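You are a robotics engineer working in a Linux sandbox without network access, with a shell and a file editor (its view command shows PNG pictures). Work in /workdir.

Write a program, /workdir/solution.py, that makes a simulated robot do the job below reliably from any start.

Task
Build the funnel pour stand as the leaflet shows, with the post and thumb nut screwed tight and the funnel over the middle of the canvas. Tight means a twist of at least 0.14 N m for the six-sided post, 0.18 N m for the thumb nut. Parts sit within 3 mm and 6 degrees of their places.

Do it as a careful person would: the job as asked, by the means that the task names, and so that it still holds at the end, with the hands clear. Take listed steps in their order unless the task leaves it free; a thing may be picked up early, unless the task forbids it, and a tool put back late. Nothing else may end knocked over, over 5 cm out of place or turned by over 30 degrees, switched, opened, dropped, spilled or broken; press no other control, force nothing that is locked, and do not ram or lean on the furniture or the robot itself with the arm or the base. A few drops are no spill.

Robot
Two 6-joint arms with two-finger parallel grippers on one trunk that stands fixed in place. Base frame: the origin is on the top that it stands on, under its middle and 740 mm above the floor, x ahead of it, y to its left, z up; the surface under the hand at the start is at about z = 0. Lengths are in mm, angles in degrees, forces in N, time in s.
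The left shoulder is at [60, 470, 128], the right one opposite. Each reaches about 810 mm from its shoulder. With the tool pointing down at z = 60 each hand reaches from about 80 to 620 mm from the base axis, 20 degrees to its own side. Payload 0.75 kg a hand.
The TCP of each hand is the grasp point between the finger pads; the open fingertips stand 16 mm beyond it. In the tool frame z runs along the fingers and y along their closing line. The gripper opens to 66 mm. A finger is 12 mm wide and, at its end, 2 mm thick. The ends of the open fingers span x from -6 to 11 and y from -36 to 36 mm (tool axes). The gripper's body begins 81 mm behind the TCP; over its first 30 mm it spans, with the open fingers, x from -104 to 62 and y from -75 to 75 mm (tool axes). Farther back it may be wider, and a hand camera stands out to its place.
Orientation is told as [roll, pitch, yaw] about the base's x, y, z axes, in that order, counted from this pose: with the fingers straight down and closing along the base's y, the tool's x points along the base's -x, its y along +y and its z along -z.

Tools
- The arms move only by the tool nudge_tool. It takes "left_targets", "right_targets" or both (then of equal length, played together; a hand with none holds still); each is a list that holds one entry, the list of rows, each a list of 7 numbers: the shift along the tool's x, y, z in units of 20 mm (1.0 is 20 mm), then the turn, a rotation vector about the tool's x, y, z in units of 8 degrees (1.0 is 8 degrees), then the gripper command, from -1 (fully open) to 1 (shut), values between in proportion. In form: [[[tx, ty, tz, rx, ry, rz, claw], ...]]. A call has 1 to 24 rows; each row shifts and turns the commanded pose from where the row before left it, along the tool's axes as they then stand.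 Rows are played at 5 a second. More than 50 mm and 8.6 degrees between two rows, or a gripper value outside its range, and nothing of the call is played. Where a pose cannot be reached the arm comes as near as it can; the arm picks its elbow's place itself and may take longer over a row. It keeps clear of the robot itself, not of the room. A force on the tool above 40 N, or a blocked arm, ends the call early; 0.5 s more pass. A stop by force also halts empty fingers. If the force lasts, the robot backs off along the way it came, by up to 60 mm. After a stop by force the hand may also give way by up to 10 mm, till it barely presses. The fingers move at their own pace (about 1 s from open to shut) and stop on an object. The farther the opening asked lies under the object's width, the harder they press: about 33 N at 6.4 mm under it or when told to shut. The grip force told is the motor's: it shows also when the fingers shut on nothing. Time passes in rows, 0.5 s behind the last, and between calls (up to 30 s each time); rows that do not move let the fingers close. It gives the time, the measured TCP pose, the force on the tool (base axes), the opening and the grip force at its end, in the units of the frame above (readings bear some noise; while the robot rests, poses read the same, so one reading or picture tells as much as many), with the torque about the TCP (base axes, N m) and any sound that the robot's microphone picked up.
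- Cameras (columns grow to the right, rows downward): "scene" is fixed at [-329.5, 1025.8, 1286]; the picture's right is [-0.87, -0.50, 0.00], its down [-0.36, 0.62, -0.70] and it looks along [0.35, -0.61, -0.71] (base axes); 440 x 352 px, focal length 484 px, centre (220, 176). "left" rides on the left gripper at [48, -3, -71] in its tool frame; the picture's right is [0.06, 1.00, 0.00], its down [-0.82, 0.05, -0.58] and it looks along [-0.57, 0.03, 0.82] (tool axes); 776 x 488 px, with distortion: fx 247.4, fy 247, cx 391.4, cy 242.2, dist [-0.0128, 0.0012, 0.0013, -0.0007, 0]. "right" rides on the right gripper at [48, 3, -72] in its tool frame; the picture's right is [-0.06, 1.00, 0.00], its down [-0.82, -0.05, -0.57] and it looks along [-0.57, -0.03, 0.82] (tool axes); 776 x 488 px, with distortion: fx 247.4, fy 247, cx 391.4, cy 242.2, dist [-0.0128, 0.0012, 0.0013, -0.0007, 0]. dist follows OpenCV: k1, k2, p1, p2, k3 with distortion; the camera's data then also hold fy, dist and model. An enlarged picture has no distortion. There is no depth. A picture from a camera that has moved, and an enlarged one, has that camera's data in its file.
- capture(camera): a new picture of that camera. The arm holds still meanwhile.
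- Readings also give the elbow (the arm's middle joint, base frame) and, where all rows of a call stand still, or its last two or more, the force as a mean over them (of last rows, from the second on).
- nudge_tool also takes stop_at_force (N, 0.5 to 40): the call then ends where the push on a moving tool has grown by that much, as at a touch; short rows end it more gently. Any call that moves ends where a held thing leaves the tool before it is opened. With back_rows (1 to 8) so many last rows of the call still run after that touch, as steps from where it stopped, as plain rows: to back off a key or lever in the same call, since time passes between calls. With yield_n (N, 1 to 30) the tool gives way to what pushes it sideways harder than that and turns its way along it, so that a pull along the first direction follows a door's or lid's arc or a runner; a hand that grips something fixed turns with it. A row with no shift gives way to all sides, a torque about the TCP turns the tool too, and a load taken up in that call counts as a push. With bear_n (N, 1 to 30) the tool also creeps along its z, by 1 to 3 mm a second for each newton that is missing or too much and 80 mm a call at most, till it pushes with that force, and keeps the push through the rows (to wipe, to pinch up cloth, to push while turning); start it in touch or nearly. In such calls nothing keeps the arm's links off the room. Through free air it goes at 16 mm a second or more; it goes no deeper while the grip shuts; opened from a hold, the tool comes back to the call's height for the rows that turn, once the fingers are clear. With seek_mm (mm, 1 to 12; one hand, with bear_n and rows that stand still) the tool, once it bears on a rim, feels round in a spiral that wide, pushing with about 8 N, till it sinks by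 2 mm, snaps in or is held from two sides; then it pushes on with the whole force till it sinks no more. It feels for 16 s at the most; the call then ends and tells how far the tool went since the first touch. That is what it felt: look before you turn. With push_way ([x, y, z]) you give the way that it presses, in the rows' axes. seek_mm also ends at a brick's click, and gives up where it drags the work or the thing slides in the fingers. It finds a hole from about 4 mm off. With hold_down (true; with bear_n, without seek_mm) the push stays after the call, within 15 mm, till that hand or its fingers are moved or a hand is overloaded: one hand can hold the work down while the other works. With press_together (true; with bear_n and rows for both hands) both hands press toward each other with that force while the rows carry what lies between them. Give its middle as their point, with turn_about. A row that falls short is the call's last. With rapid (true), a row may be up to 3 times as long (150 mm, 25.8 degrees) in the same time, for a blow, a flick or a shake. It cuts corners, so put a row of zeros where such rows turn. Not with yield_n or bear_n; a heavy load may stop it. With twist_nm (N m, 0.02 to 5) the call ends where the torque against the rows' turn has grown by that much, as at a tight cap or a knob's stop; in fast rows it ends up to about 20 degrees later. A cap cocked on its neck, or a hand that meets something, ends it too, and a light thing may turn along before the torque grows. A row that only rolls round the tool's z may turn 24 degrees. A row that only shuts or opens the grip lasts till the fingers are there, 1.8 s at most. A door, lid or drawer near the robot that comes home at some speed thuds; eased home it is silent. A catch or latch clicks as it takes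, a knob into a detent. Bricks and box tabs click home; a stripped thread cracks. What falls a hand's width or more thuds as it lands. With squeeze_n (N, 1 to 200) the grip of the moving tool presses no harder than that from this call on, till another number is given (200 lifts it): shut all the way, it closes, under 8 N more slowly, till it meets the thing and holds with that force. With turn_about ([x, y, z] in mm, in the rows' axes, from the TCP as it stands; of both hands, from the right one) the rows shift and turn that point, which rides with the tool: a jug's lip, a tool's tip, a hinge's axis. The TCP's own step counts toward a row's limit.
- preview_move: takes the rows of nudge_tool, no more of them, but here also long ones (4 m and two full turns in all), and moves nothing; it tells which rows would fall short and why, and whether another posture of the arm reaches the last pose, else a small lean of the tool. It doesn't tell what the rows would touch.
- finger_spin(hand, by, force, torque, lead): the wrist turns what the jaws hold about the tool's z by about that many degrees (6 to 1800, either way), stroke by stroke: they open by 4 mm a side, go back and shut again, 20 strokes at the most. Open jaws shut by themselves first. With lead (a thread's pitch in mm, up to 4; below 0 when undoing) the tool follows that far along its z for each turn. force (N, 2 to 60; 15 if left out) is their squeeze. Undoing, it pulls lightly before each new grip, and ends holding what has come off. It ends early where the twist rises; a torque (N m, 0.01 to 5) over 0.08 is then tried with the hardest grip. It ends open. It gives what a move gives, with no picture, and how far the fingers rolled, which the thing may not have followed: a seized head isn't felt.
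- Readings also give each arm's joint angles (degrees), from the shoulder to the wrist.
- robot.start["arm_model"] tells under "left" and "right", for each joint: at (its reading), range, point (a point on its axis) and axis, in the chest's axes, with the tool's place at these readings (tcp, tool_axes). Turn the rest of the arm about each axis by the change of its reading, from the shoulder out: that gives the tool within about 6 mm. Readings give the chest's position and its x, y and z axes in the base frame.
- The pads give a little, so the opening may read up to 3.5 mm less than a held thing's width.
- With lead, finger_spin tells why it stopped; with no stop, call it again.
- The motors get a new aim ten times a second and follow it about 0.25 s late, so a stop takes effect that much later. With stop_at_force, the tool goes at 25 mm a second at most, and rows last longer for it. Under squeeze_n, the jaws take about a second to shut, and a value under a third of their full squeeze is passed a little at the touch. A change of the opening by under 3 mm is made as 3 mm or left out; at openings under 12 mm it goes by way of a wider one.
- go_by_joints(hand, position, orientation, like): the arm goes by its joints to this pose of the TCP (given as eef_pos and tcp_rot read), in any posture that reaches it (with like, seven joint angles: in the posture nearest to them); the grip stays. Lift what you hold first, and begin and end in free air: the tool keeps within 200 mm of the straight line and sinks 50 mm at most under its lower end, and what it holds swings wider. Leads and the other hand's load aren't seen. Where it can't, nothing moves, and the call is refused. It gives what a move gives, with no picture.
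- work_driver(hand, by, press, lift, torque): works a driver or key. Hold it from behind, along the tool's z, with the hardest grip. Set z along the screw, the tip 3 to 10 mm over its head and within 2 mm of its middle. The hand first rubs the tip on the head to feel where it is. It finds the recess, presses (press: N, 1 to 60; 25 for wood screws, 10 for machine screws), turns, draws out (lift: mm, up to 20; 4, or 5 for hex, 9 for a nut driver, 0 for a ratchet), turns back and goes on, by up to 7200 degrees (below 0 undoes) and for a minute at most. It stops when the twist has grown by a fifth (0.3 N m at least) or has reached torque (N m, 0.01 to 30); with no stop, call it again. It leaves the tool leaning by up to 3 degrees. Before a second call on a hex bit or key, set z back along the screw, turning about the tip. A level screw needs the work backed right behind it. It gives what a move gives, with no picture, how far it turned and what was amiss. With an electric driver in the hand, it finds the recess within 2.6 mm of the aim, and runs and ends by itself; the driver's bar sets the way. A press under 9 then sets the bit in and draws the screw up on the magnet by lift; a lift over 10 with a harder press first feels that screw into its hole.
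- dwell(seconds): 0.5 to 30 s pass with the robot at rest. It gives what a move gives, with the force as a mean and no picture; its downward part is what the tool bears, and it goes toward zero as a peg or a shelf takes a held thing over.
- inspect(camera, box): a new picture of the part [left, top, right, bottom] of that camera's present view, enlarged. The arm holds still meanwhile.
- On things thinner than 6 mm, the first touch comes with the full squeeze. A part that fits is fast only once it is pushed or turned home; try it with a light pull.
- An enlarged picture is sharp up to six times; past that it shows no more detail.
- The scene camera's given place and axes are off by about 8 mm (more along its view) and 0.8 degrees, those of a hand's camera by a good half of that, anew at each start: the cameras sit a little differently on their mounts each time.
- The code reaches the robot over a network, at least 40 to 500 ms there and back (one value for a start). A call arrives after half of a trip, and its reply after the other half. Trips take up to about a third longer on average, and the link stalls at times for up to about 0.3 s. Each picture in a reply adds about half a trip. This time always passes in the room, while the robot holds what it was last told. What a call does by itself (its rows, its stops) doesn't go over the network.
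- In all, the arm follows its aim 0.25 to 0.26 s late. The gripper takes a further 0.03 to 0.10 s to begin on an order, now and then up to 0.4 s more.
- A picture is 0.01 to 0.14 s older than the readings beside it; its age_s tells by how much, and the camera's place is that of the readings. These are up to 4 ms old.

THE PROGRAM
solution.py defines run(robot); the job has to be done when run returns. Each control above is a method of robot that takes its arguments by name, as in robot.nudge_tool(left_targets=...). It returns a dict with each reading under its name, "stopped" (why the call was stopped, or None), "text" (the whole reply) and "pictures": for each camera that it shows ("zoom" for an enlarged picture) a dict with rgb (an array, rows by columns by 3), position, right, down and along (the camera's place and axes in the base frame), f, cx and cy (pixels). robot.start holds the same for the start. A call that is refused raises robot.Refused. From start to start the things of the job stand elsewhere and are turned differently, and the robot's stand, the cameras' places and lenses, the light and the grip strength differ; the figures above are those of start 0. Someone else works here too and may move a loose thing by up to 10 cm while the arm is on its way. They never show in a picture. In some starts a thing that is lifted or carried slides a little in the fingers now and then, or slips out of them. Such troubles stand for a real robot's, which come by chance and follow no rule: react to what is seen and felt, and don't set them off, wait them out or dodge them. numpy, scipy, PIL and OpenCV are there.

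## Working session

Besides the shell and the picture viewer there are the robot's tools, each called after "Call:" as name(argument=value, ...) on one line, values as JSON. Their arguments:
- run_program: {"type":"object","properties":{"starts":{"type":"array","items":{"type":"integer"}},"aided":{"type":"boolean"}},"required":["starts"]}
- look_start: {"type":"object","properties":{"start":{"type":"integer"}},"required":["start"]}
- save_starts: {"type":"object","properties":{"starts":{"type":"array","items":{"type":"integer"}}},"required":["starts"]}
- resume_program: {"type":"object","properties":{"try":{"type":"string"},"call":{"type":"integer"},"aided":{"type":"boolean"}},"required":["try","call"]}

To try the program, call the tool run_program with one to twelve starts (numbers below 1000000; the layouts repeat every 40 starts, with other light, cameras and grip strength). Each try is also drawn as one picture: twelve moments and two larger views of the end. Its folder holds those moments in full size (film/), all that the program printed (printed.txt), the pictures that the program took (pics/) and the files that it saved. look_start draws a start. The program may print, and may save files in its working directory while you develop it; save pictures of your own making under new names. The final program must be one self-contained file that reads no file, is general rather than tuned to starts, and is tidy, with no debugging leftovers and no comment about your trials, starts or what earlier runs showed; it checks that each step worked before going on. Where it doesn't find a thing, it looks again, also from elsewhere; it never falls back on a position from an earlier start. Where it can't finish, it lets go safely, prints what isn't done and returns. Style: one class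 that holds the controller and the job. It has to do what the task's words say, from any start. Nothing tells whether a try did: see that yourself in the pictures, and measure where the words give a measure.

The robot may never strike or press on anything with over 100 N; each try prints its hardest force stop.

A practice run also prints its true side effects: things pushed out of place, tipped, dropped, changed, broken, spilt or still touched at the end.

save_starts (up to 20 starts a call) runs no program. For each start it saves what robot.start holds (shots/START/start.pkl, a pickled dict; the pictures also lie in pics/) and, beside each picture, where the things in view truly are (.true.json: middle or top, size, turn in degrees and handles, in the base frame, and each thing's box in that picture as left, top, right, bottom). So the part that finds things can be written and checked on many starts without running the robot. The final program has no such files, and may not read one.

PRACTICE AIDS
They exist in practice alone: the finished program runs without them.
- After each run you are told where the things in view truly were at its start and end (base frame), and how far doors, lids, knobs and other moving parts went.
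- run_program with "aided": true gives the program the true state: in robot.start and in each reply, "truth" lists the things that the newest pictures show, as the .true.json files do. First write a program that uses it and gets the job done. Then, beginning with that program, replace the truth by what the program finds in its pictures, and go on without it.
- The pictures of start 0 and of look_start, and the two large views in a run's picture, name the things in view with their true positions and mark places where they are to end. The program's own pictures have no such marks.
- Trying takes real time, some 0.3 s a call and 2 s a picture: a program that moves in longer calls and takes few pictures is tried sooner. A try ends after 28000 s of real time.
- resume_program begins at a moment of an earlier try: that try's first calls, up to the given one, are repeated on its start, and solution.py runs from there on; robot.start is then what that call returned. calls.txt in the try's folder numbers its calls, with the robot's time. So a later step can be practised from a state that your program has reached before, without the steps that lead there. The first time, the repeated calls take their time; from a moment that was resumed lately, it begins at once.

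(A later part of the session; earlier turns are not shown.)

```bash
cd /workdir; cat src/m_control.py | head -420
```

```text
# ---------------------------------------------------------------- the controller and the job

PARTS = ["canvas", "funnel", "ring arm", "divider", "nut", "sleeve"] + 4 * ["riser"]
# What a part is put on, the point of that which it aims at, and the part's pose from there in the pan's axes.
SEATS = {"canvas": ("pan", MIDDLE, shift(30 * Z)), "post": ("pan", STUD, np.eye(4)),
         "sleeve": ("post", 151 * Z, shift(-83 * Z)), "ring arm": ("post", 151 * Z, shift(-33 * Z) @ turn(Z, -82)),
         "nut": ("post", 151 * Z, shift(-13 * Z)), "funnel": ("ring arm", 105 * X, shift(-42 * Z)),
         "divider": ("funnel", 74 * Z, shift(-21 * Z))}
SURVEY = [(0, 0, 0, 0, 420), (-110, -20, 10, -20, 340), (-80, 0, 110, -10, 330), (30, 20, 70, 0, 340),
          (110, 10, -10, 20, 360), (0, -20, -100, 15, 350), (70, -170, -60, 15, 340), (-40, -230, -120, 20, 350),
          (-20, -240, -10, 5, 340)]
LEAD = np.array([9, 4, 4, 3, 3, 3])
FIRM, TIGHT = 0.22, 0.29


class Setback(Exception):
    """A step went wrong. It may be tried again from a fresh look."""


def check(good, trouble):
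    if not good:
        raise Setback(trouble)
    return good


class FunnelStand:
    def __init__(self, robot):
        self.robot = robot
        self.left, self.right = self.arms = [make_arm(robot.start, hand) for hand in ("left", "right")]
        self.fixtures, self.parts, self.pan = [], [], None
        self.cloths, self.fallen, self.canvas_laid = np.zeros((0, 3)), None, False
        self.note(robot.start)

    # ------------------------------------------------------------ what is where

    def things(self, *but):
        """Everything known on the table, but for these and for what the hands hold."""
        but = [*but, *(arm.held for arm in self.arms)]
        return [thing for thing in [*self.fixtures, self.pan, *self.parts] if thing and all(thing is not b for b in but)]

    def blockers(self, *but):
        held = [arm.held for arm in self.arms if arm.held and all(arm.held is not b for b in but)]
        return [thing for thing in self.things(*but) if thing.name != "board"] + held

    def scene(self, *but):
        return make_scene(self.things(*but), np.vstack([self.cloths, ROBOT]))

    def named(self, name):
        return next(thing for thing in [*self.fixtures, self.pan, *self.parts] if thing.name == name)

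    def arm_for(self, point):
        return min(self.arms, key=lambda arm: length(arm.shoulder - point))

    def over(self, base):
        """A board or the pan, and the things on it."""
        into, size = inverse(base.pose), base.shape.corners.max(0)
        return [thing for thing in self.things() if (abs(apply(into, middle_of(thing))) < size)[:2].all()]

    def carry(self, base, pose):
        """Takes a board or the pan to have that pose, and the things on it to have gone along."""
        move = pose @ inverse(base.pose)
        for thing in self.over(base):
            thing.pose = pose if thing is base else move @ thing.pose

    # ------------------------------------------------------------ moving

    def note(self, reply):
        self.reading = reply
        for arm in self.arms:
            arm.q = told_joints(arm, read_pose(reply, arm.hand))
            arm.gap = reply[arm.hand + "_finger_gap"]
            arm.tool = true_tool(arm, arm.q)
            if arm.held:
                arm.held.pose = arm.tool @ arm.grip

    def send(self, arm, moves, **options):
        """Plays the rows; tells why the robot stopped short, if it did."""
        rows = [[*(move[:3] / 20).tolist(), *(move[3:] / 8).tolist(), float(arm.claw)] for move in moves]
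        self.note(self.robot.nudge_tool(**{arm.hand + "_targets": [rows]}, **options))
        stopped = self.reading["stopped"]
        if stopped:
            arm.play = -0.3 * joint_slack(arm, arm.q)[0]
        if "left the tool" in str(stopped) or arm.held and arm.gap < arm.width - 8:
            part, arm.held = arm.held, None
            if part:
                self.fallen = part
                part.pose = shift((FLOOR - apply(part.pose, part.skin)[:, 2].min()) * Z) @ part.pose
            raise Setback(f"the {arm.hand} hand lost its hold")
        return stopped

    def follow(self, arm, path, touching=False):
        """Leads the joints through a list of angles, ahead of them by their sag and by the play of their friction."""
        path = np.vstack([arm.q, path])
        sag, most = joint_slack(arm, path)
        plays = [arm.play]
        for step, limit in zip(np.diff(path, axis=0), most[1:]):
            play, way = np.clip(plays[-1], -limit, limit), np.sign(step)
            plays.append(play + (way * limit - play) * ramp(abs(step), 0, 0.08))
        poses = told_tool(arm, path + plays + sag)
        moves = []
        for move in inverse(poses[:-1]) @ poses[1:]:
            count = 1 + int(max(length(move[:3, 3]) / 48, length(twist_of(move)[3:]) / 8.3))
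            parts = np.array([motion(twist_of(move) * k / count) for k in range(count + 1)])
            moves += [twist_of(part) for part in inverse(parts[:-1]) @ parts[1:]]
        for first in range(0, len(moves), 24):
            stopped = self.send(arm, moves[first:first + 24])
            if stopped:
                check(touching, f"the {arm.hand} arm was stopped: {stopped}")
                return
        arm.play = path[-1] + plays[-1] - arm.q
        if not touching:
            sliding = way * (arm.q - path[max(0, len(path) - 4)]) > 0.1
            arm.play = np.where(sliding, way * limit, np.clip(arm.play, -limit, limit))

    def glide(self, arm, goal, stride=12, touching=False):
        """Moves the tool in a straight line, by about that many mm a row."""
        move = twist_of(inverse(arm.tool) @ goal)
        count = 2 + int(max(length(move[:3]) / stride, length(move[3:]) / min(stride, 6)))
        path = joints_for(arm, np.array([between(arm.tool, goal, (k + 1) / count) for k in range(count)]))
        check(abs(np.diff([arm.q, *path], axis=0)).max() < 40 and leeway(arm, path[-1]) > -4, "a pose is out of reach")
        self.follow(arm, path, touching)

    def settle(self, arm, goal, within=0.8):
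        for _ in range(4):
            if length(twist_of(inverse(arm.tool) @ goal) * [1, 1, 0.5, 0.8, 0.8, 0.5]) < within:
                break
            self.glide(arm, goal)
            check(length((arm.tool - goal)[:3, 3]) < 14, f"something is in the {arm.hand} hand's way")

    def sweep(self, arm, corners):
        """Moves the joints together, from one set of angles to the next."""
        path, pace = [arm.q], (18, 5) if arm.held else (30, 6.5)
        for corner in corners:
            poses = told_tool(arm, np.linspace(path[-1], corner, 21))
            moves = np.array([twist_of(move) for move in inverse(poses[:-1]) @ poses[1:]])
            count = 1 + int(20 * (length(moves.reshape(-1, 2, 3)) / pace).max())
            path += [*np.linspace(path[-1], corner, count + 1)[1:], corner]
        self.follow(arm, path[1:])

    def travel(self, arm, goal):
        """Goes to a pose in free air by a way that is clear, the other arm having made room."""
        for other in self.arms:
            if other is not arm:
                self.park(other)
        arm.parked = False
        self.sweep(arm, check(route(arm, self.scene(), goal), "there is no free way"))

    def park(self, arm):
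        if not arm.parked:
            self.sweep(arm, check(route(arm, self.scene(), tool_pose((200, arm.side * 350, 260))), "there is no free way"))
            arm.parked = True

    def set_gap(self, arm, gap, squeeze=200):
        if arm.claw != 1 - gap / 33:
            arm.claw = 1 - gap / 33
            self.send(arm, np.zeros((2, 6)), squeeze_n=squeeze)

    def back_off(self, arm, by=45):
        """Draws the hand back along its fingers, as far as the arm reaches."""
        self.glide(arm, within_reach(arm, arm.tool @ shift(-by * Z), 0), 8)

    def release(self, arm, gap):
        """Lets go, to that opening or as much wider as there is room for, and draws back."""
        arm.held = None
        self.glide(arm, arm.tool)
        self.set_gap(arm, widest_gap(self.scene(), arm.tool, gap))
        self.back_off(arm)

    def roll(self, arm, degrees, **options):
        """Turns the wrist alone; tells why it stopped short, if it did."""
        count = int(np.clip(abs(degrees) / 5, 1, 24))
        return self.send(arm, count * [np.r_[0, 0, 0, 0, 0, degrees / count]], **options)

    # ------------------------------------------------------------ looking

    def look(self, arm, thing=None, below=0):
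        """The hand's picture and, if a thing is given, an enlarged one of it, or of its hub and so much under that."""
        self.note(self.robot.dwell(seconds=0.5))
        views = [make_view(self.robot.capture(camera=arm.hand)["pictures"][arm.hand], arm, self.reading)]
        if thing:
            corners = thing.shape.corners[length(thing.shape.corners[:, :2]) < (35 if below else np.inf)]
            margins = np.vstack([14 * STAR, 12 * STAR - below * Z])
            pixels = project(views[0], apply(thing.pose, corners)[:, None] + margins).reshape(-1, 2)
            box = np.clip([pixels.min(0), pixels.max(0)], 0, views[0].size).round().astype(int)
            if 8 < np.ptp(box, axis=0).min() and np.ptp(box, axis=0).max() < 420:
                reply = self.robot.inspect(camera=arm.hand, box=box.ravel().tolist())
                views.append(make_view(reply["pictures"]["zoom"], arm, self.reading))
        return views

    def look_round(self, point, distance, count, thing=None):
        """Pictures of a place from several sides."""
        arm, views = self.arm_for(point), []
        for _ in range(count):
            eyes = [view.eye for view in views[::-1]]
            self.travel(arm, plan_sight(arm, self.scene(), self.blockers(thing), point, distance, eyes))
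            self.set_gap(arm, OPEN)
            views += self.look(arm, thing)
        return views

    def scan(self, arm):
        """Looks over the arm's side of the table, and learns the arm's errors from the board that lies there."""
        board, views = make_thing("board", shift((330, arm.side * 265, 0))), []
        set_errors(arm, np.zeros(18))
        arm.parked = False
        for x, y, yaw, lean, distance in SURVEY:
            tool = sight(arm, board.pose[:3, 3] + (x, arm.side * y, 0), arm.side * yaw, lean, distance)
            self.sweep(arm, [joints_for(arm, within_reach(arm, tool))])
            views += self.look(arm)
            arm.tint = find_tint(views)
            if len(views) == 1:
                board.pose = find_flat("board", views, [], [(180, 500), sorted(arm.side * np.array([100, 450]))])
            calibrate([arm], [board], views, (40, 30, 20, 10, 6) if len(views) < 5 else (15, 6))
            self.note(self.reading)
        self.sweep(arm, [joints_for(arm, tool_pose((200, arm.side * 350, 260)))])
        return board, views

    def survey(self):
        """Finds out how the arms truly stand, and where everything is."""
        self.fixtures, self.parts, self.pan = [], [], None
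        self.park(self.left)
        (funnel_board, views), (riser_board, more) = self.scan(self.right), self.scan(self.left)
        views, boards = views + more, [funnel_board, riser_board]
        centre = (funnel_board.pose + riser_board.pose)[:2, 3] / 2
        tray = make_thing("tray", find_flat("tray", views, [], centre[:, None] + [(-150, 120), (-70, 70)]))
        calibrate(self.arms, [*boards, tray], views, (25, 15, 10, 6, 4, 3, 2, 1.5, 1.5))
        self.note(self.reading)
        check(min(support(mark, views, [])[0] for mark in (*boards, tray)) > 0.45, "the boards and the pan aren't found")
        near = best_views(views, middle_of(tray), [])
        self.pan = make_thing("pan", max(tray.pose @ turn(Z, steps(0, 270, 90)),
                                         key=lambda pose: support(make_thing("pegs", pose), near, [])[0]))
        self.pan_yaw = heading(self.pan.pose[:3, 0])
        leaflets = [make_thing("leaflet", shift([*centre + (270, y), 0])) for y in steps(-60, 60, 30)]
        for leaflet in leaflets:
            fit(leaflet, views, [], FLAT, 25)
        leaflet = max(leaflets, key=lambda leaflet: sum(support(leaflet, views, [])))
        self.fixtures = [*boards, leaflet, make_thing("block", riser_board.pose @ shift((-40, 0, 6))),
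                         make_thing("holder", funnel_board.pose @ shift((75, 60, 6))),
                         make_thing("peg", funnel_board.pose @ shift((90, -22, 6))),
                         make_thing("peg", funnel_board.pose @ shift((90, -80, 6)))]
        self.cloths = find_cloths(views)
        homes = [riser_board if name in ("riser", "canvas") else funnel_board for name in PARTS]
        loose = [make_thing(name, home.pose @ shift(-300 * Z), SEATS.get(name)) for name, home in zip(PARTS, homes)]
        self.parts = [*loose, make_thing("post", self.fixtures[-1].pose, SEATS["post"])]
        for part, home in zip(loose, homes):
            own = [view for view in views if view.arm is self.arm_for(middle_of(home))]
            if not self.detect(part, own, middle_of(home), 220, 0.3):
                self.search(part)

    def detect(self, part, views, point, radius, least=0.42, poses=()):
        """Looks for the part in these views, within that radius of the point; tells whether it is found."""
        blockers, area = self.blockers(part), point[:2, None] + [-radius, radius]
        masks = blockers + [make_thing("cover", self.pan.pose)] * (part.name in ("riser", "canvas", "post"))
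        seated = radius > 50 and part.seat and self.named(part.seat[0]).built
        if seated:
            poses = [*poses, best_turn(part, self.entry_of(part), views, blockers)]
        levels = [0] + [48] * any(other.name == "canvas" and other.built for other in self.parts)
        levels += [140] if seated and part.name == "divider" else []
        spots = [spot for level in levels for spot in likely_spots(part.name, views, masks, area, level, 1 + (radius > 50) * 2)]
        found = find(part.name, views, blockers, spots, poses)
        if not (found and found.score[0] > least) and radius > 50 and part.name in ("riser", "post"):
            spots = grid(*(steps(low, high, 2.5) for low, high in area), [0]).reshape(-1, 3)
            spots[:, 2], least = ground(self.scene(), spots), 0.5
            found = find(part.name, views, blockers, [], traced_poses(part.name, views, blockers, spots))
        if found and found.score[0] > least:
            part.pose = tidied(found)
            return True
        return False

    def search(self, part):
        """Looks for a part that isn't where it was: first near there, then all over the table."""
        part.built = False
        last = np.clip(middle_of(part), (180, -420, 15), (430, 420, 15))
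        for point in [last, *sorted(grid((200, 400), (-380, -130, 130, 380), [15]).reshape(-1, 3), key=lambda p: length(p - last))]:
            if self.detect(part, self.look_round(point, 280, 3), point, 190):
                return
        raise Setback(f"the {part.name} isn't to be found")

    def study(self, part):
        """Measures a part's pose from two sides, and follows up any neighbour that has moved."""
        for _ in range(3):
            views = self.look_round(middle_of(part), 130 + 1.3 * part.shape.radius, 2, part)
            if length(middle_of(part)[:2] - self.pan.pose[:2, 3]) < 120:
                self.track_pan(views)
            if self.detect(part, views, middle_of(part), 25, poses=[part.pose]):
                break
            if not self.detect(part, views, middle_of(part), 130):
                self.search(part)
        else:
            raise Setback(f"the {part.name} can't be made out")
        for other in self.parts:
            if other is not part and not other.built and gone(other, views, self.blockers(other)):
                if not self.detect(other, views, middle_of(other), 130, poses=[other.pose]):
                    self.detect(other, self.look_round(middle_of(other), 280, 2), middle_of(other), 130, poses=[other.pose])

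    def gauge(self, *parts):
        """Measures built parts finely against the pan, in one look from above, taking them to be level."""
        views = self.look_round(middle_of(parts[0]), 130 + 1.3 * parts[0].shape.radius, 1, parts[0])
        steady = self.track_pan(views)
        for part in parts:
            level = shift([*part.pose[:2, 3], self.seat_of(part)[2, 3]]) @ turn(Z, heading(part.pose[:3, 0]))
            seen = refit(make_thing(part.name, level), views, self.blockers(part), (1.5, 1.5, 0.5, 0.1, 0.1, 1.5), 7)
            if steady and seen.score[0] > 0.45:
                part.pose = seen.pose
            else:
                self.study(part)

    def track_pan(self, views):
        """Fits the pan to these views; tells whether they bear it out."""
        level = make_thing("pan", shift(self.pan.pose[:3, 3] * [1, 1, 0]) @ turn(Z, heading(self.pan.pose[:3, 0])))
        seen = refit(level, views, self.blockers(self.pan), (2.5, 2.5, 1, 0.15, 0.15, 1), 25)
        if merit(seen) > 1.15:
            self.carry(self.pan, seen.pose)
        return merit(seen) > 1.15

    def track_base(self, part, views):
        """Fits the pan, and what the part is to be put on, to these views."""
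        base, found = self.named(part.seat[0]), self.track_pan(views)
        if base is not self.pan:
            spread, reach = ((0.7, 0.7, 0.3, 0.1, 0.1, 1), 0) if base.name == "post" else ((2, 2, 0.3, 0.2, 0.2, 1.5), 7)
            seen = refit(base, views, self.blockers(base), spread, reach)
            found = seen.score[0] > 0.4 or found and base.name == "post"
            base.pose = seen.pose if seen.score[0] > 0.4 else base.pose
        check(found, f"the {base.name} has moved")

    def study_pan(self):
        """Finds the pan anew, and follows the boards beside it."""
        for count in (1, 2, 3):
            views = self.look_round(middle_of(self.pan), 250 + 30 * count, count, self.pan)
            if not self.track_pan(views):
                pose = find_flat("tray", views, self.blockers(self.pan), self.pan.pose[:2, 3:] + [-120, 120])
                self.carry(self.pan, pose @ turn(Z, 90 * round(heading((inverse(pose) @ self.pan.pose)[:3, 0]) / 90)))
                if not self.track_pan(views):
                    continue
            for board in self.fixtures[:2]:
                seen = refit(board, views, self.blockers(), (2, 2, 0.01, 0.01, 0.01, 1), 15)
                if seen.score[0] > 0.5 and length(twist_of(inverse(board.pose) @ seen.pose)) > 2:
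                    self.carry(board, seen.pose)
            return
        raise Setback("the pan isn't to be found")

    def confirm(self, arm, part):
        """A last look, from just before the grasp, that the part is still there."""
        self.set_gap(arm, OPEN)
        views = self.look(arm, part)
        if part.built:
            self.track_pan(views)
        seen = refit(part, views[-1:], self.blockers(part), (2, 2, 0.2, 0.3, 0.3, 2))
        check(seen.score[0] > 0.42, f"the {part.name} has moved")
        part.pose = seen.pose

    def measure_grip(self, arm, views):
        """Finds how the part sits in the fingers; tells whether the views show it."""
        part, blockers = arm.held, self.blockers(arm.held)
        best, most, sway = None, 0.35, min(18, 700 / part.shape.radius)
        spins = {"post": (0, 20, -20), "ring arm": (0, 7, -7), "divider": (0, 7, -7)}.get(part.name, [0])
        for slide, tilt, spin in sorted(grid((0, 7, -7), (0, sway, -sway, 2 * sway, -2 * sway), spins).reshape(-1, 3), key=length):
            guess = make_thing(part.name, arm.tool @ shift(slide * Z) @ turn(Y, tilt) @ arm.grip @ turn(Z, spin))
            seek(guess, views, blockers, (2, 0.5, 2, 1.5, sway / 2.5, 3), arm.tool @ shift(9 * Z))
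            score = support(guess, views, blockers)[0]
            if score > most:
                best, most = guess, score + 0.03
            if most > 0.7:
                break
        if best:
            part.pose, arm.grip = best.pose, inverse(arm.tool) @ best.pose
        return bool(best)

    # ------------------------------------------------------------ handling

    def take_hold(self, arm, part, width, squeeze=200):
        self.set_gap(arm, 0, squeeze)
        check(abs(arm.gap - width) < 6, f"the fingers missed the {part.name}")
        arm.held, arm.grip, arm.width, arm.source = part, inverse(arm.tool) @ part.pose, arm.gap, arm.tool
        part.built, part.facing = False, None

    def lift(self, arm, least=22):
        """Raises the held part straight up, till it is clear of whatever it stood on or in."""
        skin, points = apply(arm.held.pose, arm.held.skin), self.scene().points
        top = points[cKDTree(skin[:, :2]).query(points[:, :2])[0] < 5, 2].max(initial=0)
        rise = np.clip(top + 10 - skin[:, 2].min(), least, 100)
        self.glide(arm, within_reach(arm, shift(rise * Z) @ arm.tool, 0), 6)

    def pick(self, arm, part, grasp):
        grip = GRIPS[part.name]
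        self.travel(arm, part.pose @ grasp @ BACK)
        self.confirm(arm, part)
        self.set_gap(arm, grip.wide)
        self.settle(arm, part.pose @ grasp @ shift(-25 * Z), 1.2)
        self.glide(arm, part.pose @ grasp, 6)
        self.settle(arm, part.pose @ grasp, 1.5)
        self.take_hold(arm, part, grip.width, grip.squeeze)
        self.lift(arm)

    def seat_of(self, part):
        """Where the part belongs, given how the things under it stand."""
        base, point, pose = part.seat
        return frame(self.pan.pose[:3, :3], apply(self.named(base).pose, point)) @ pose

    def entry_of(self, part):
        """Where the part comes to rest when it is put on: on its seat, or at the start of its thread."""
        return self.seat_of(part) @ shift((THREADS[part.name].travel if part.name in THREADS else 0) * Z)

    def feel_down(self, arm, goal, level):
        """Sinks in short steps to that level over the goal, the wrist steering the part's foot; tells whether it got there."""
        heights = 7 * [np.inf] + [(arm.tool - goal)[2, 3]]
        while heights[-1] > level and heights[-8 if heights[-1] > level + 7 else -6] - heights[-1] > 1.5:
            wrist = apply(arm.tool, -arm.links[2] * Z)
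            foot = arm.held.pose[:3, 3] - wrist
            miss = ((goal - arm.tool) @ arm.grip)[:3, 3] * [0.6, 0.6, 0]
            self.glide(arm, shift(wrist - 1.5 * Z) @ swing(foot, foot + miss) @ shift(-wrist) @ arm.tool)
            heights.append((arm.tool - goal)[2, 3])
        return heights[-1] <= level

    def lower(self, arm, goal, mouth):
        """Lowers what the hand holds through the mouth of its seat and home; tells whether it went."""
        def height():
            return (arm.tool - goal)[2, 3]
```

```bash
cd /workdir; cat src/m_control.py | sed -n '421,900p'
```

```text
        self.settle(arm, shift((mouth + 14) * Z) @ goal, 1.5)
        self.glide(arm, shift((mouth + 8) * Z) @ goal, 3)
        for _ in range(3):
            level = height() if self.feel_down(arm, goal, mouth - 4) else -3
            while level > -3 and height() < level + 5:
                level = min(level, height()) - 12 if height() > 14 else -3
                self.glide(arm, shift(level * Z) @ goal, 3, touching=True)
            if height() < min(4.5, mouth / 2):
                return True
            if arm.held.name not in ("riser", "post", "sleeve", "ring arm"):
                break
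            before = height()
            self.send(arm, np.zeros((3, 6)), bear_n=6, seek_mm=3, push_way=(-arm.tool[2, :3]).tolist())
            miss = (arm.tool - goal)[:3, 3] * [1, 1, 0]
            if height() > before - 1.5 or length(miss) > 5:
                break
            goal = shift(miss) @ goal
        return False

    def insert(self, arm, part, place):
        """Brings the held part over its seat, takes aim there and lowers it, a little aside if it doesn't go."""
        grip = GRIPS[part.name]
        for aside in [0 * X, 0 * X, *turn(Z, heading(place[:3, 0]) + np.array([0, 180, 60, 240, 120, 300]))[:, :3, 0]]:
            hover = shift((grip.mouth + 18) * Z) @ tool_at_seat(place, arm.grip, self.entry_of(part), grip.period)
            if length(twist_of(inverse(arm.tool) @ hover)) > 20:
                self.travel(arm, hover)
            self.settle(arm, hover, 3)
            views = self.look(arm, part, 30)
            check(self.measure_grip(arm, views[-1:]), f"the {part.name} can't be made out in the fingers")
            self.track_base(part, views)
            goal = shift(aside) @ tool_at_seat(place, arm.grip, self.entry_of(part), grip.period)
            check(strain(arm, goal) + crowding(self.scene(), grip.wide, goal) < np.inf, f"the {part.name} is held askew")
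            if self.lower(arm, goal, grip.mouth):
                return
            self.glide(arm, shift((goal[2, 3] + grip.mouth + 12 - arm.tool[2, 3]) * Z) @ arm.tool, 5)
        raise Setback(f"the {part.name} won't go on")

    def set_down(self, arm, rest, place):
        """Leaves the held part at a resting pose on the table."""
        part, grip = arm.held, GRIPS[arm.held.name]
        self.travel(arm, shift(20 * Z) @ tool_at_seat(place, arm.grip, rest, grip.period))
        self.measure_grip(arm, self.look(arm, part)[-1:])
        self.glide(arm, shift(-2 * Z) @ tool_at_seat(place, arm.grip, rest, grip.period), 3, touching=True)
        self.release(arm, grip.wide)

    def shove(self, plan, pinch, dip=0):
        """Pushes something with the fingers, or pinches it that much deeper and draws it along; tells how the hand moved.

        The joints are soft, so their aim runs ahead of them till they follow.
        """
        arm, goal = check(plan, "there is no room for the hand").arm, plan.move @ plan.tool
        self.travel(arm, plan.tool @ BACK)
        self.set_gap(arm, plan.gap)
        self.settle(arm, plan.tool @ shift(-20 * Z), 1.2)
        self.glide(arm, plan.tool, 6)
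        self.settle(arm, plan.tool, 1.5)
        if dip:
            self.glide(arm, shift(-dip * Z) @ plan.tool, 3, touching=True)
        if pinch:
            self.set_gap(arm, 0, pinch)
        start, way = arm.tool, (goal - arm.tool)[:2, 3]
        target, aim = joints_for(arm, goal), None
        for _ in range(14):
            rest = dot((goal - arm.tool)[:2, 3], unit(way))
            if rest < 0.15 + length(way) / 25:
                break
            if aim is None:
                aim = joints_for(arm, shift(2 * (goal - arm.tool)[2, 3] * Z) @ arm.tool)
            ahead = arm.q + np.clip(aim - arm.q + (target - arm.q) * min(0.8, 22 / rest), -LEAD, LEAD)
            self.follow(arm, np.linspace(aim, ahead, 5), touching=True)
            check(arm.gap > 1, f"the {arm.hand} hand lost its hold")
            aim = None if self.reading["stopped"] else ahead
        return shift((arm.tool - start)[:3, 3] * [1, 1, 0])

    def free_hands(self):
        """Sets down what the hands hold, near by or else where it came from, and draws them back."""
        for arm in self.arms:
            if arm.held:
                self.lift(arm, 0)
                aside = arm.held.name in GRIPS and plan_put_aside(arm, self.scene())
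                if aside:
                    self.set_down(arm, *aside)
                    continue
                self.travel(arm, within_reach(arm, shift(60 * Z) @ arm.source, 0))
                self.glide(arm, arm.source, 3, touching=True)
            if not arm.parked:
                self.release(arm, min(arm.gap + 20, OPEN))

    def recover(self):
        """After a setback: frees the hands, and makes sure of the pan, of a part that fell and of the canvas."""
        self.free_hands()
        if self.pan:
            self.study_pan()
        if self.pan and self.pan.built:
            canvas, fallen = self.named("canvas"), self.fallen
            for part in [canvas] * self.canvas_laid + [fallen] if fallen else []:
                self.study(part)
            self.fallen = None
            self.place_pan(30)
            if self.canvas_laid and (fallen or not canvas.built):
                self.install_canvas(1.2)

    # ------------------------------------------------------------ the steps of the job

    def place_pan(self, slack=8):
        """Slides the pan to where both arms can work on it."""
        for _ in range(6):
            goal = plan_pan_place(self.left, self.right, self.pan, self.things(*self.over(self.pan)), self.pan_yaw)
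            way = length(twist_of(inverse(self.pan.pose) @ goal) * [1, 1, 0, 0, 0, 2])
            if way < slack:
                break
            plan = plan_drag(self.arms, self.scene(self.pan), self.pan, between(self.pan.pose, goal, min(1, 90 / way)))
            self.carry(self.pan, self.shove(plan, 200, 3) @ self.pan.pose)
            self.release(plan.arm, plan.gap)
            self.study_pan()
        self.pan.built = True

    def on_seat(self, part):
        """Whether the part sits where it belongs; a threaded one anywhere along its thread."""
        miss = inverse(self.seat_of(part)) @ part.pose
        high = 2 + (THREADS[part.name].travel + GRIPS[part.name].mouth / 2 if part.name in THREADS else 1.5)
        turned = abs(wrap(heading(miss[:3, 0]), 90)) if part.name == "divider" else 0
        return length(miss[:2, 3]) < 6 and -4 < miss[2, 3] < high and angle(miss[:3, 2], Z) < 7 and turned < 4

    def install(self, part):
        """Moves a part onto its seat, by way of a new grasp if need be."""
        for _ in range(6):
            self.study(part)
            part.built = self.on_seat(part)
            if part.built:
                return
            seat = self.entry_of(part)
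            plan = check(plan_move(self.arms, self.scene(part), part, seat), f"the {part.name} can't be grasped")
            part.pose = plan.pose
            self.pick(plan.arm, part, plan.grasp)
            if plan.seat is not seat:
                self.set_down(plan.arm, plan.seat, plan.place)
                continue
            self.insert(plan.arm, part, plan.place)
            if part.name in THREADS and lean_of(plan.arm.tool) < 4:
                self.roll(plan.arm, 140 - plan.arm.q[5], twist_nm=FIRM)
            self.release(plan.arm, GRIPS[part.name].wide)
        raise Setback(f"the {part.name} doesn't stay on its seat")

    def install_riser(self, pin):
        """Puts on the pin the riser that is easiest to get at."""
        def room(riser):
            return self.scene(riser).tree.query(middle_of(riser) + 15 * Z)[0]

        loose = [part for part in self.parts if part.name == "riser" and not part.built]
        riser = max(loose, key=lambda riser: room(riser) + 1000 * (riser.seat is not None))
        riser.seat = "pan", pin, np.eye(4)
        self.install(riser)

    def move_canvas(self, canvas):
        """Pinches the canvas at an edge, and lays it on the risers, its far edge first."""
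        props = props_under(self.scene(canvas), canvas)
        plans = (plan_canvas(arm, self.scene(canvas), canvas.pose, props, self.seat_of(canvas)) for arm in self.arms)
        plan = check(len(props) and next(filter(None, plans), None), "the canvas can't be grasped")
        arm, (_, tilt) = plan.arm, plan.pick
        self.travel(arm, shift(-4 * Z) @ canvas_stances(canvas.pose, plan.grasp, props, tilt)[0] @ BACK)
        self.confirm(arm, canvas)
        under, holding = canvas_stances(canvas.pose, plan.grasp, props, tilt)
        self.settle(arm, shift(-4 * Z) @ under @ shift(-35 * Z), 1.5)
        self.glide(arm, shift(-4 * Z) @ under, 6)
        self.glide(arm, between(under, holding, 0.5), 4, touching=True)
        self.take_hold(arm, canvas, 17)
        arm.grip = inverse(plan.grasp)
        self.glide(arm, shift(25 * Z) @ holding, 5)
        arm.width = arm.gap

        spin, tilt = inverse(self.seat_of(canvas)) @ plan.place[0], plan.place[1]

        def stances():
            seat = self.seat_of(canvas)
            short = shift(-8 * unit((seat @ spin @ plan.grasp)[:3, 2]))
            return canvas_stances(short @ seat @ spin, inverse(arm.grip), riser_tops(short @ seat), tilt)

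        self.travel(arm, shift(22 * Z) @ stances()[1])
        views = self.look(arm)
        self.measure_grip(arm, views)
        under, holding = stances()
        self.settle(arm, shift(10 * Z) @ holding, 1.2)
        self.glide(arm, holding, 3, touching=True)
        arm.held = None
        self.set_gap(arm, OPEN)
        self.glide(arm, under, 3)
        self.glide(arm, shift(-5 * Z) @ under, 3)
        self.back_off(arm)
        canvas.pose = self.seat_of(canvas)

    def install_canvas(self, slack=0.8):
        """Lays the canvas on the risers, if it isn't there, and centres it."""
        canvas = self.named("canvas")
        for _ in range(4):
            if not canvas.built:
                self.study(canvas)
            if self.on_risers(canvas) and self.centre_canvas(canvas, slack):
                self.canvas_laid = True
                return
            self.move_canvas(canvas)
        raise Setback("the canvas doesn't stay on the risers")

    def on_risers(self, canvas):
        miss = inverse(self.seat_of(canvas)) @ canvas.pose
        canvas.built = length(miss[:2, 3]) < 30 and abs(miss[2, 3]) < 4 and abs(wrap(heading(miss[:3, 0]), 180)) < 25
        return canvas.built

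    def centre_canvas(self, canvas, slack):
        """Nudges the canvas till it is centred and square; tells whether it is still on the risers.

        A push that fell short is made that much longer the next time.
        """
        beyond, side = np.zeros(4), None
        for attempt in range(12):
            self.gauge(canvas)
            if not self.on_risers(canvas):
                return False
            seat = self.seat_of(canvas)
            canvas.pose = canvas.pose @ turn(Z, 180 * round(heading((inverse(seat) @ canvas.pose)[:3, 0]) / 180))
            miss, gaps = twist_of(inverse(seat) @ canvas.pose), standing_out(canvas.pose, seat)
            if length(miss[:2]) < slack + attempt / 8 and abs(miss[5]) < 2:
                return True
            if side is not None:
                beyond[side] += np.clip(0.8 * gaps[side].mean(), -2, 2)
            side = gaps.max(1).argmax()
            plan = plan_push(self.arms, self.scene(canvas), seat @ SIDES[side], gaps[side].max() + 6, beyond[side])
            if not plan and length(miss[:2]) < 2.5 and abs(miss[5]) < 5:
                return True
            self.shove(plan, 0)
            canvas.pose = shift(gaps[side].mean() * unit(plan.move[:3, 3])) @ canvas.pose
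            self.release(plan.arm, plan.gap)
        raise Setback("the canvas won't come to its place")

    def snug(self, arm):
        """Turns the wrist on in small steps till it bears the twist of a tight part; tells whether it came near that."""
        start, twists_felt = arm.q[5], [0]
        while twists_felt[-1] < TIGHT and arm.q[5] < start + 25 and len(twists_felt) < 20:
            self.send(arm, np.outer([1, 0, 0, 0], [0, 0, 0, 0, 0, 0.5 + 5 * (TIGHT - twists_felt[-1])]))
            twists_felt.append(-dot(self.reading[arm.hand + "_wrist_torque"], arm.tool[:3, 2]))
        return max(twists_felt) > TIGHT - 0.04

    def tighten(self, part):
        """Screws a part down stroke by stroke till it is tight. The fingers open while they still bear the twist.

        A grip beside the axis swings the hand round it, so the next grip is taken midway between the ends of that swing.
        """
        thread, grip, home = THREADS[part.name], GRIPS[part.name], self.seat_of(part)[:3, 3]
        above, near = np.clip(part.pose[2, 3] - home[2], 0, thread.travel), part.facing is not None
        arm = min(self.arms, key=lambda arm: length(arm.shoulder - home) - 25 * (arm is self.right))

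        def stance(facing):
            return shift(home + above * Z) @ turn(Z, facing) @ grip.plain

        facings = (part.facing if near else heading(part.pose[:3, 0])) + np.arange(0, 360, thread.flats)
        facing = facings[abs(joints_for(arm, stance(facings))[:, 5] + 125).argmin()]
        self.travel(arm, within_reach(arm, shift(25 * Z) @ stance(facing), 0))
        self.confirm(arm, part)
        self.set_gap(arm, 48)
        home[:2] = middle_of(part)[:2]
        for _ in range(int(2 * 360 * thread.travel / thread.pitch / thread.stroke)):
            self.settle(arm, stance(facing))
            self.set_gap(arm, 0)
            check(abs(arm.gap - grip.width) < 6, f"the fingers missed the {part.name}")
            start, wound = arm.tool, arm.q[5]
            tight = (near or self.roll(arm, thread.stroke, twist_nm=FIRM)) and self.snug(arm)
            home[:2], facing, near = (start + arm.tool)[:2, 3] / 2, heading(-arm.tool[:3, 0]), False
            self.set_gap(arm, 48)
            if tight:
                part.pose, part.facing = shift(self.seat_of(part)[:3, 3]) @ turn(Z, facing), facing
                self.release(arm, 48)
                return
            above = max(above - (arm.q[5] - wound) / 360 * thread.pitch, 0)
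            self.glide(arm, shift(5 * Z) @ arm.tool)
            self.roll(arm, -thread.flats * round((arm.q[5] + 125) / thread.flats))
            facing = heading(-arm.tool[:3, 0])
        raise Setback(f"the {part.name} doesn't come tight")

    def screw_on(self, part):
        self.install(part)
        self.tighten(part)
        self.study(part)
        check(abs((part.pose - self.seat_of(part))[2, 3]) < 3, f"the {part.name} isn't down")

    def ring_offset(self):
        """By how much the ring, or the funnel in it, is turned anticlockwise from over the canvas's middle."""
        ring, funnel, canvas = map(self.named, ("ring arm", "funnel", "canvas"))
        self.gauge(ring, *[funnel] * funnel.built)
        foot = self.seat_of(ring)[:3, 3]
        centre = funnel.pose[:3, 3] - ring.pose[:3, 3] if funnel.built else ring.pose[:3, 0]
        return wrap(heading(centre) - heading((canvas.pose + self.seat_of(canvas))[:3, 3] / 2 - foot))

    def centre_ring(self, slack):
        """Turns the ring arm till its ring, or the funnel in it, is over the canvas's middle.

        A clockwise turn keeps the nut tight, so the arm comes to its place that way, each time mending the last turn's miss.
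        """
        ring, beyond, aimed = self.named("ring arm"), 0, False
        riders = [thing for thing in map(self.named, ("ring arm", "funnel", "divider")) if thing.built]
        for attempt in range(14):
            offset = self.ring_offset()
            if abs(offset) < slack + attempt / 20:
                return
            beyond += aimed * np.clip(0.8 * offset, -1.5, 1.5)
            aimed = 0 < offset < 20
            move = turn_about(ring.pose[:3, 3], Z, -min(offset + beyond, 20) if offset > 0 else min(8 - offset, 20))
            plan = plan_ring_turn(self.arms, self.scene(*riders), ring.pose, 20 if len(riders) > 1 else 5, move)
            self.shove(plan, 15)
            for rider in riders:
                rider.pose = move @ rider.pose
            self.release(plan.arm, plan.gap)
            self.tighten(self.named("nut"))
        raise Setback("the ring arm won't come over the canvas's middle")

    def look_over(self):
        """A last check of what can shift, and the mending of it."""
        self.install_canvas(1.6)
        self.centre_ring(1)
        self.install(self.named("divider"))

    def withdraw(self):
        check(not any(arm.held for arm in self.arms), "a hand isn't free")
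        for arm in self.arms:
            self.park(arm)

    def persist(self, step, mend):
        """Tries a step several times, mending things in between; tells whether it succeeded."""
        for attempt in range(8):
            try:
                if attempt:
                    mend()
                step()
                return True
            except (Setback, self.robot.Refused) as trouble:
                print("Setback:", trouble)
        return False

    def build(self):
        part = self.named
        todo = [("finding the parts", self.survey), ("placing the pan", self.place_pan),
                *((f"riser {k + 1}", lambda k=k: self.install_riser(PINS[k])) for k in range(4)),
                ("the canvas", self.install_canvas),
                ("the post", lambda: self.screw_on(part("post"))),
                ("the sleeve", lambda: self.install(part("sleeve"))),
                ("the ring arm", lambda: self.install(part("ring arm"))),
                ("the thumb nut", lambda: self.screw_on(part("nut"))),
                ("the ring arm's turn", lambda: self.centre_ring(0.7)),
                ("the funnel", lambda: self.install(part("funnel"))),
                ("the divider", lambda: self.install(part("divider"))),
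                ("the last check", self.look_over)]
        while todo and self.persist(todo[0][1], self.recover):
            todo.pop(0)
        self.persist(self.withdraw, self.free_hands)
        print("Not done: " + ", ".join(what for what, _ in todo) if todo else "The stand is built.")


def run(robot):
    FunnelStand(robot).build()
```

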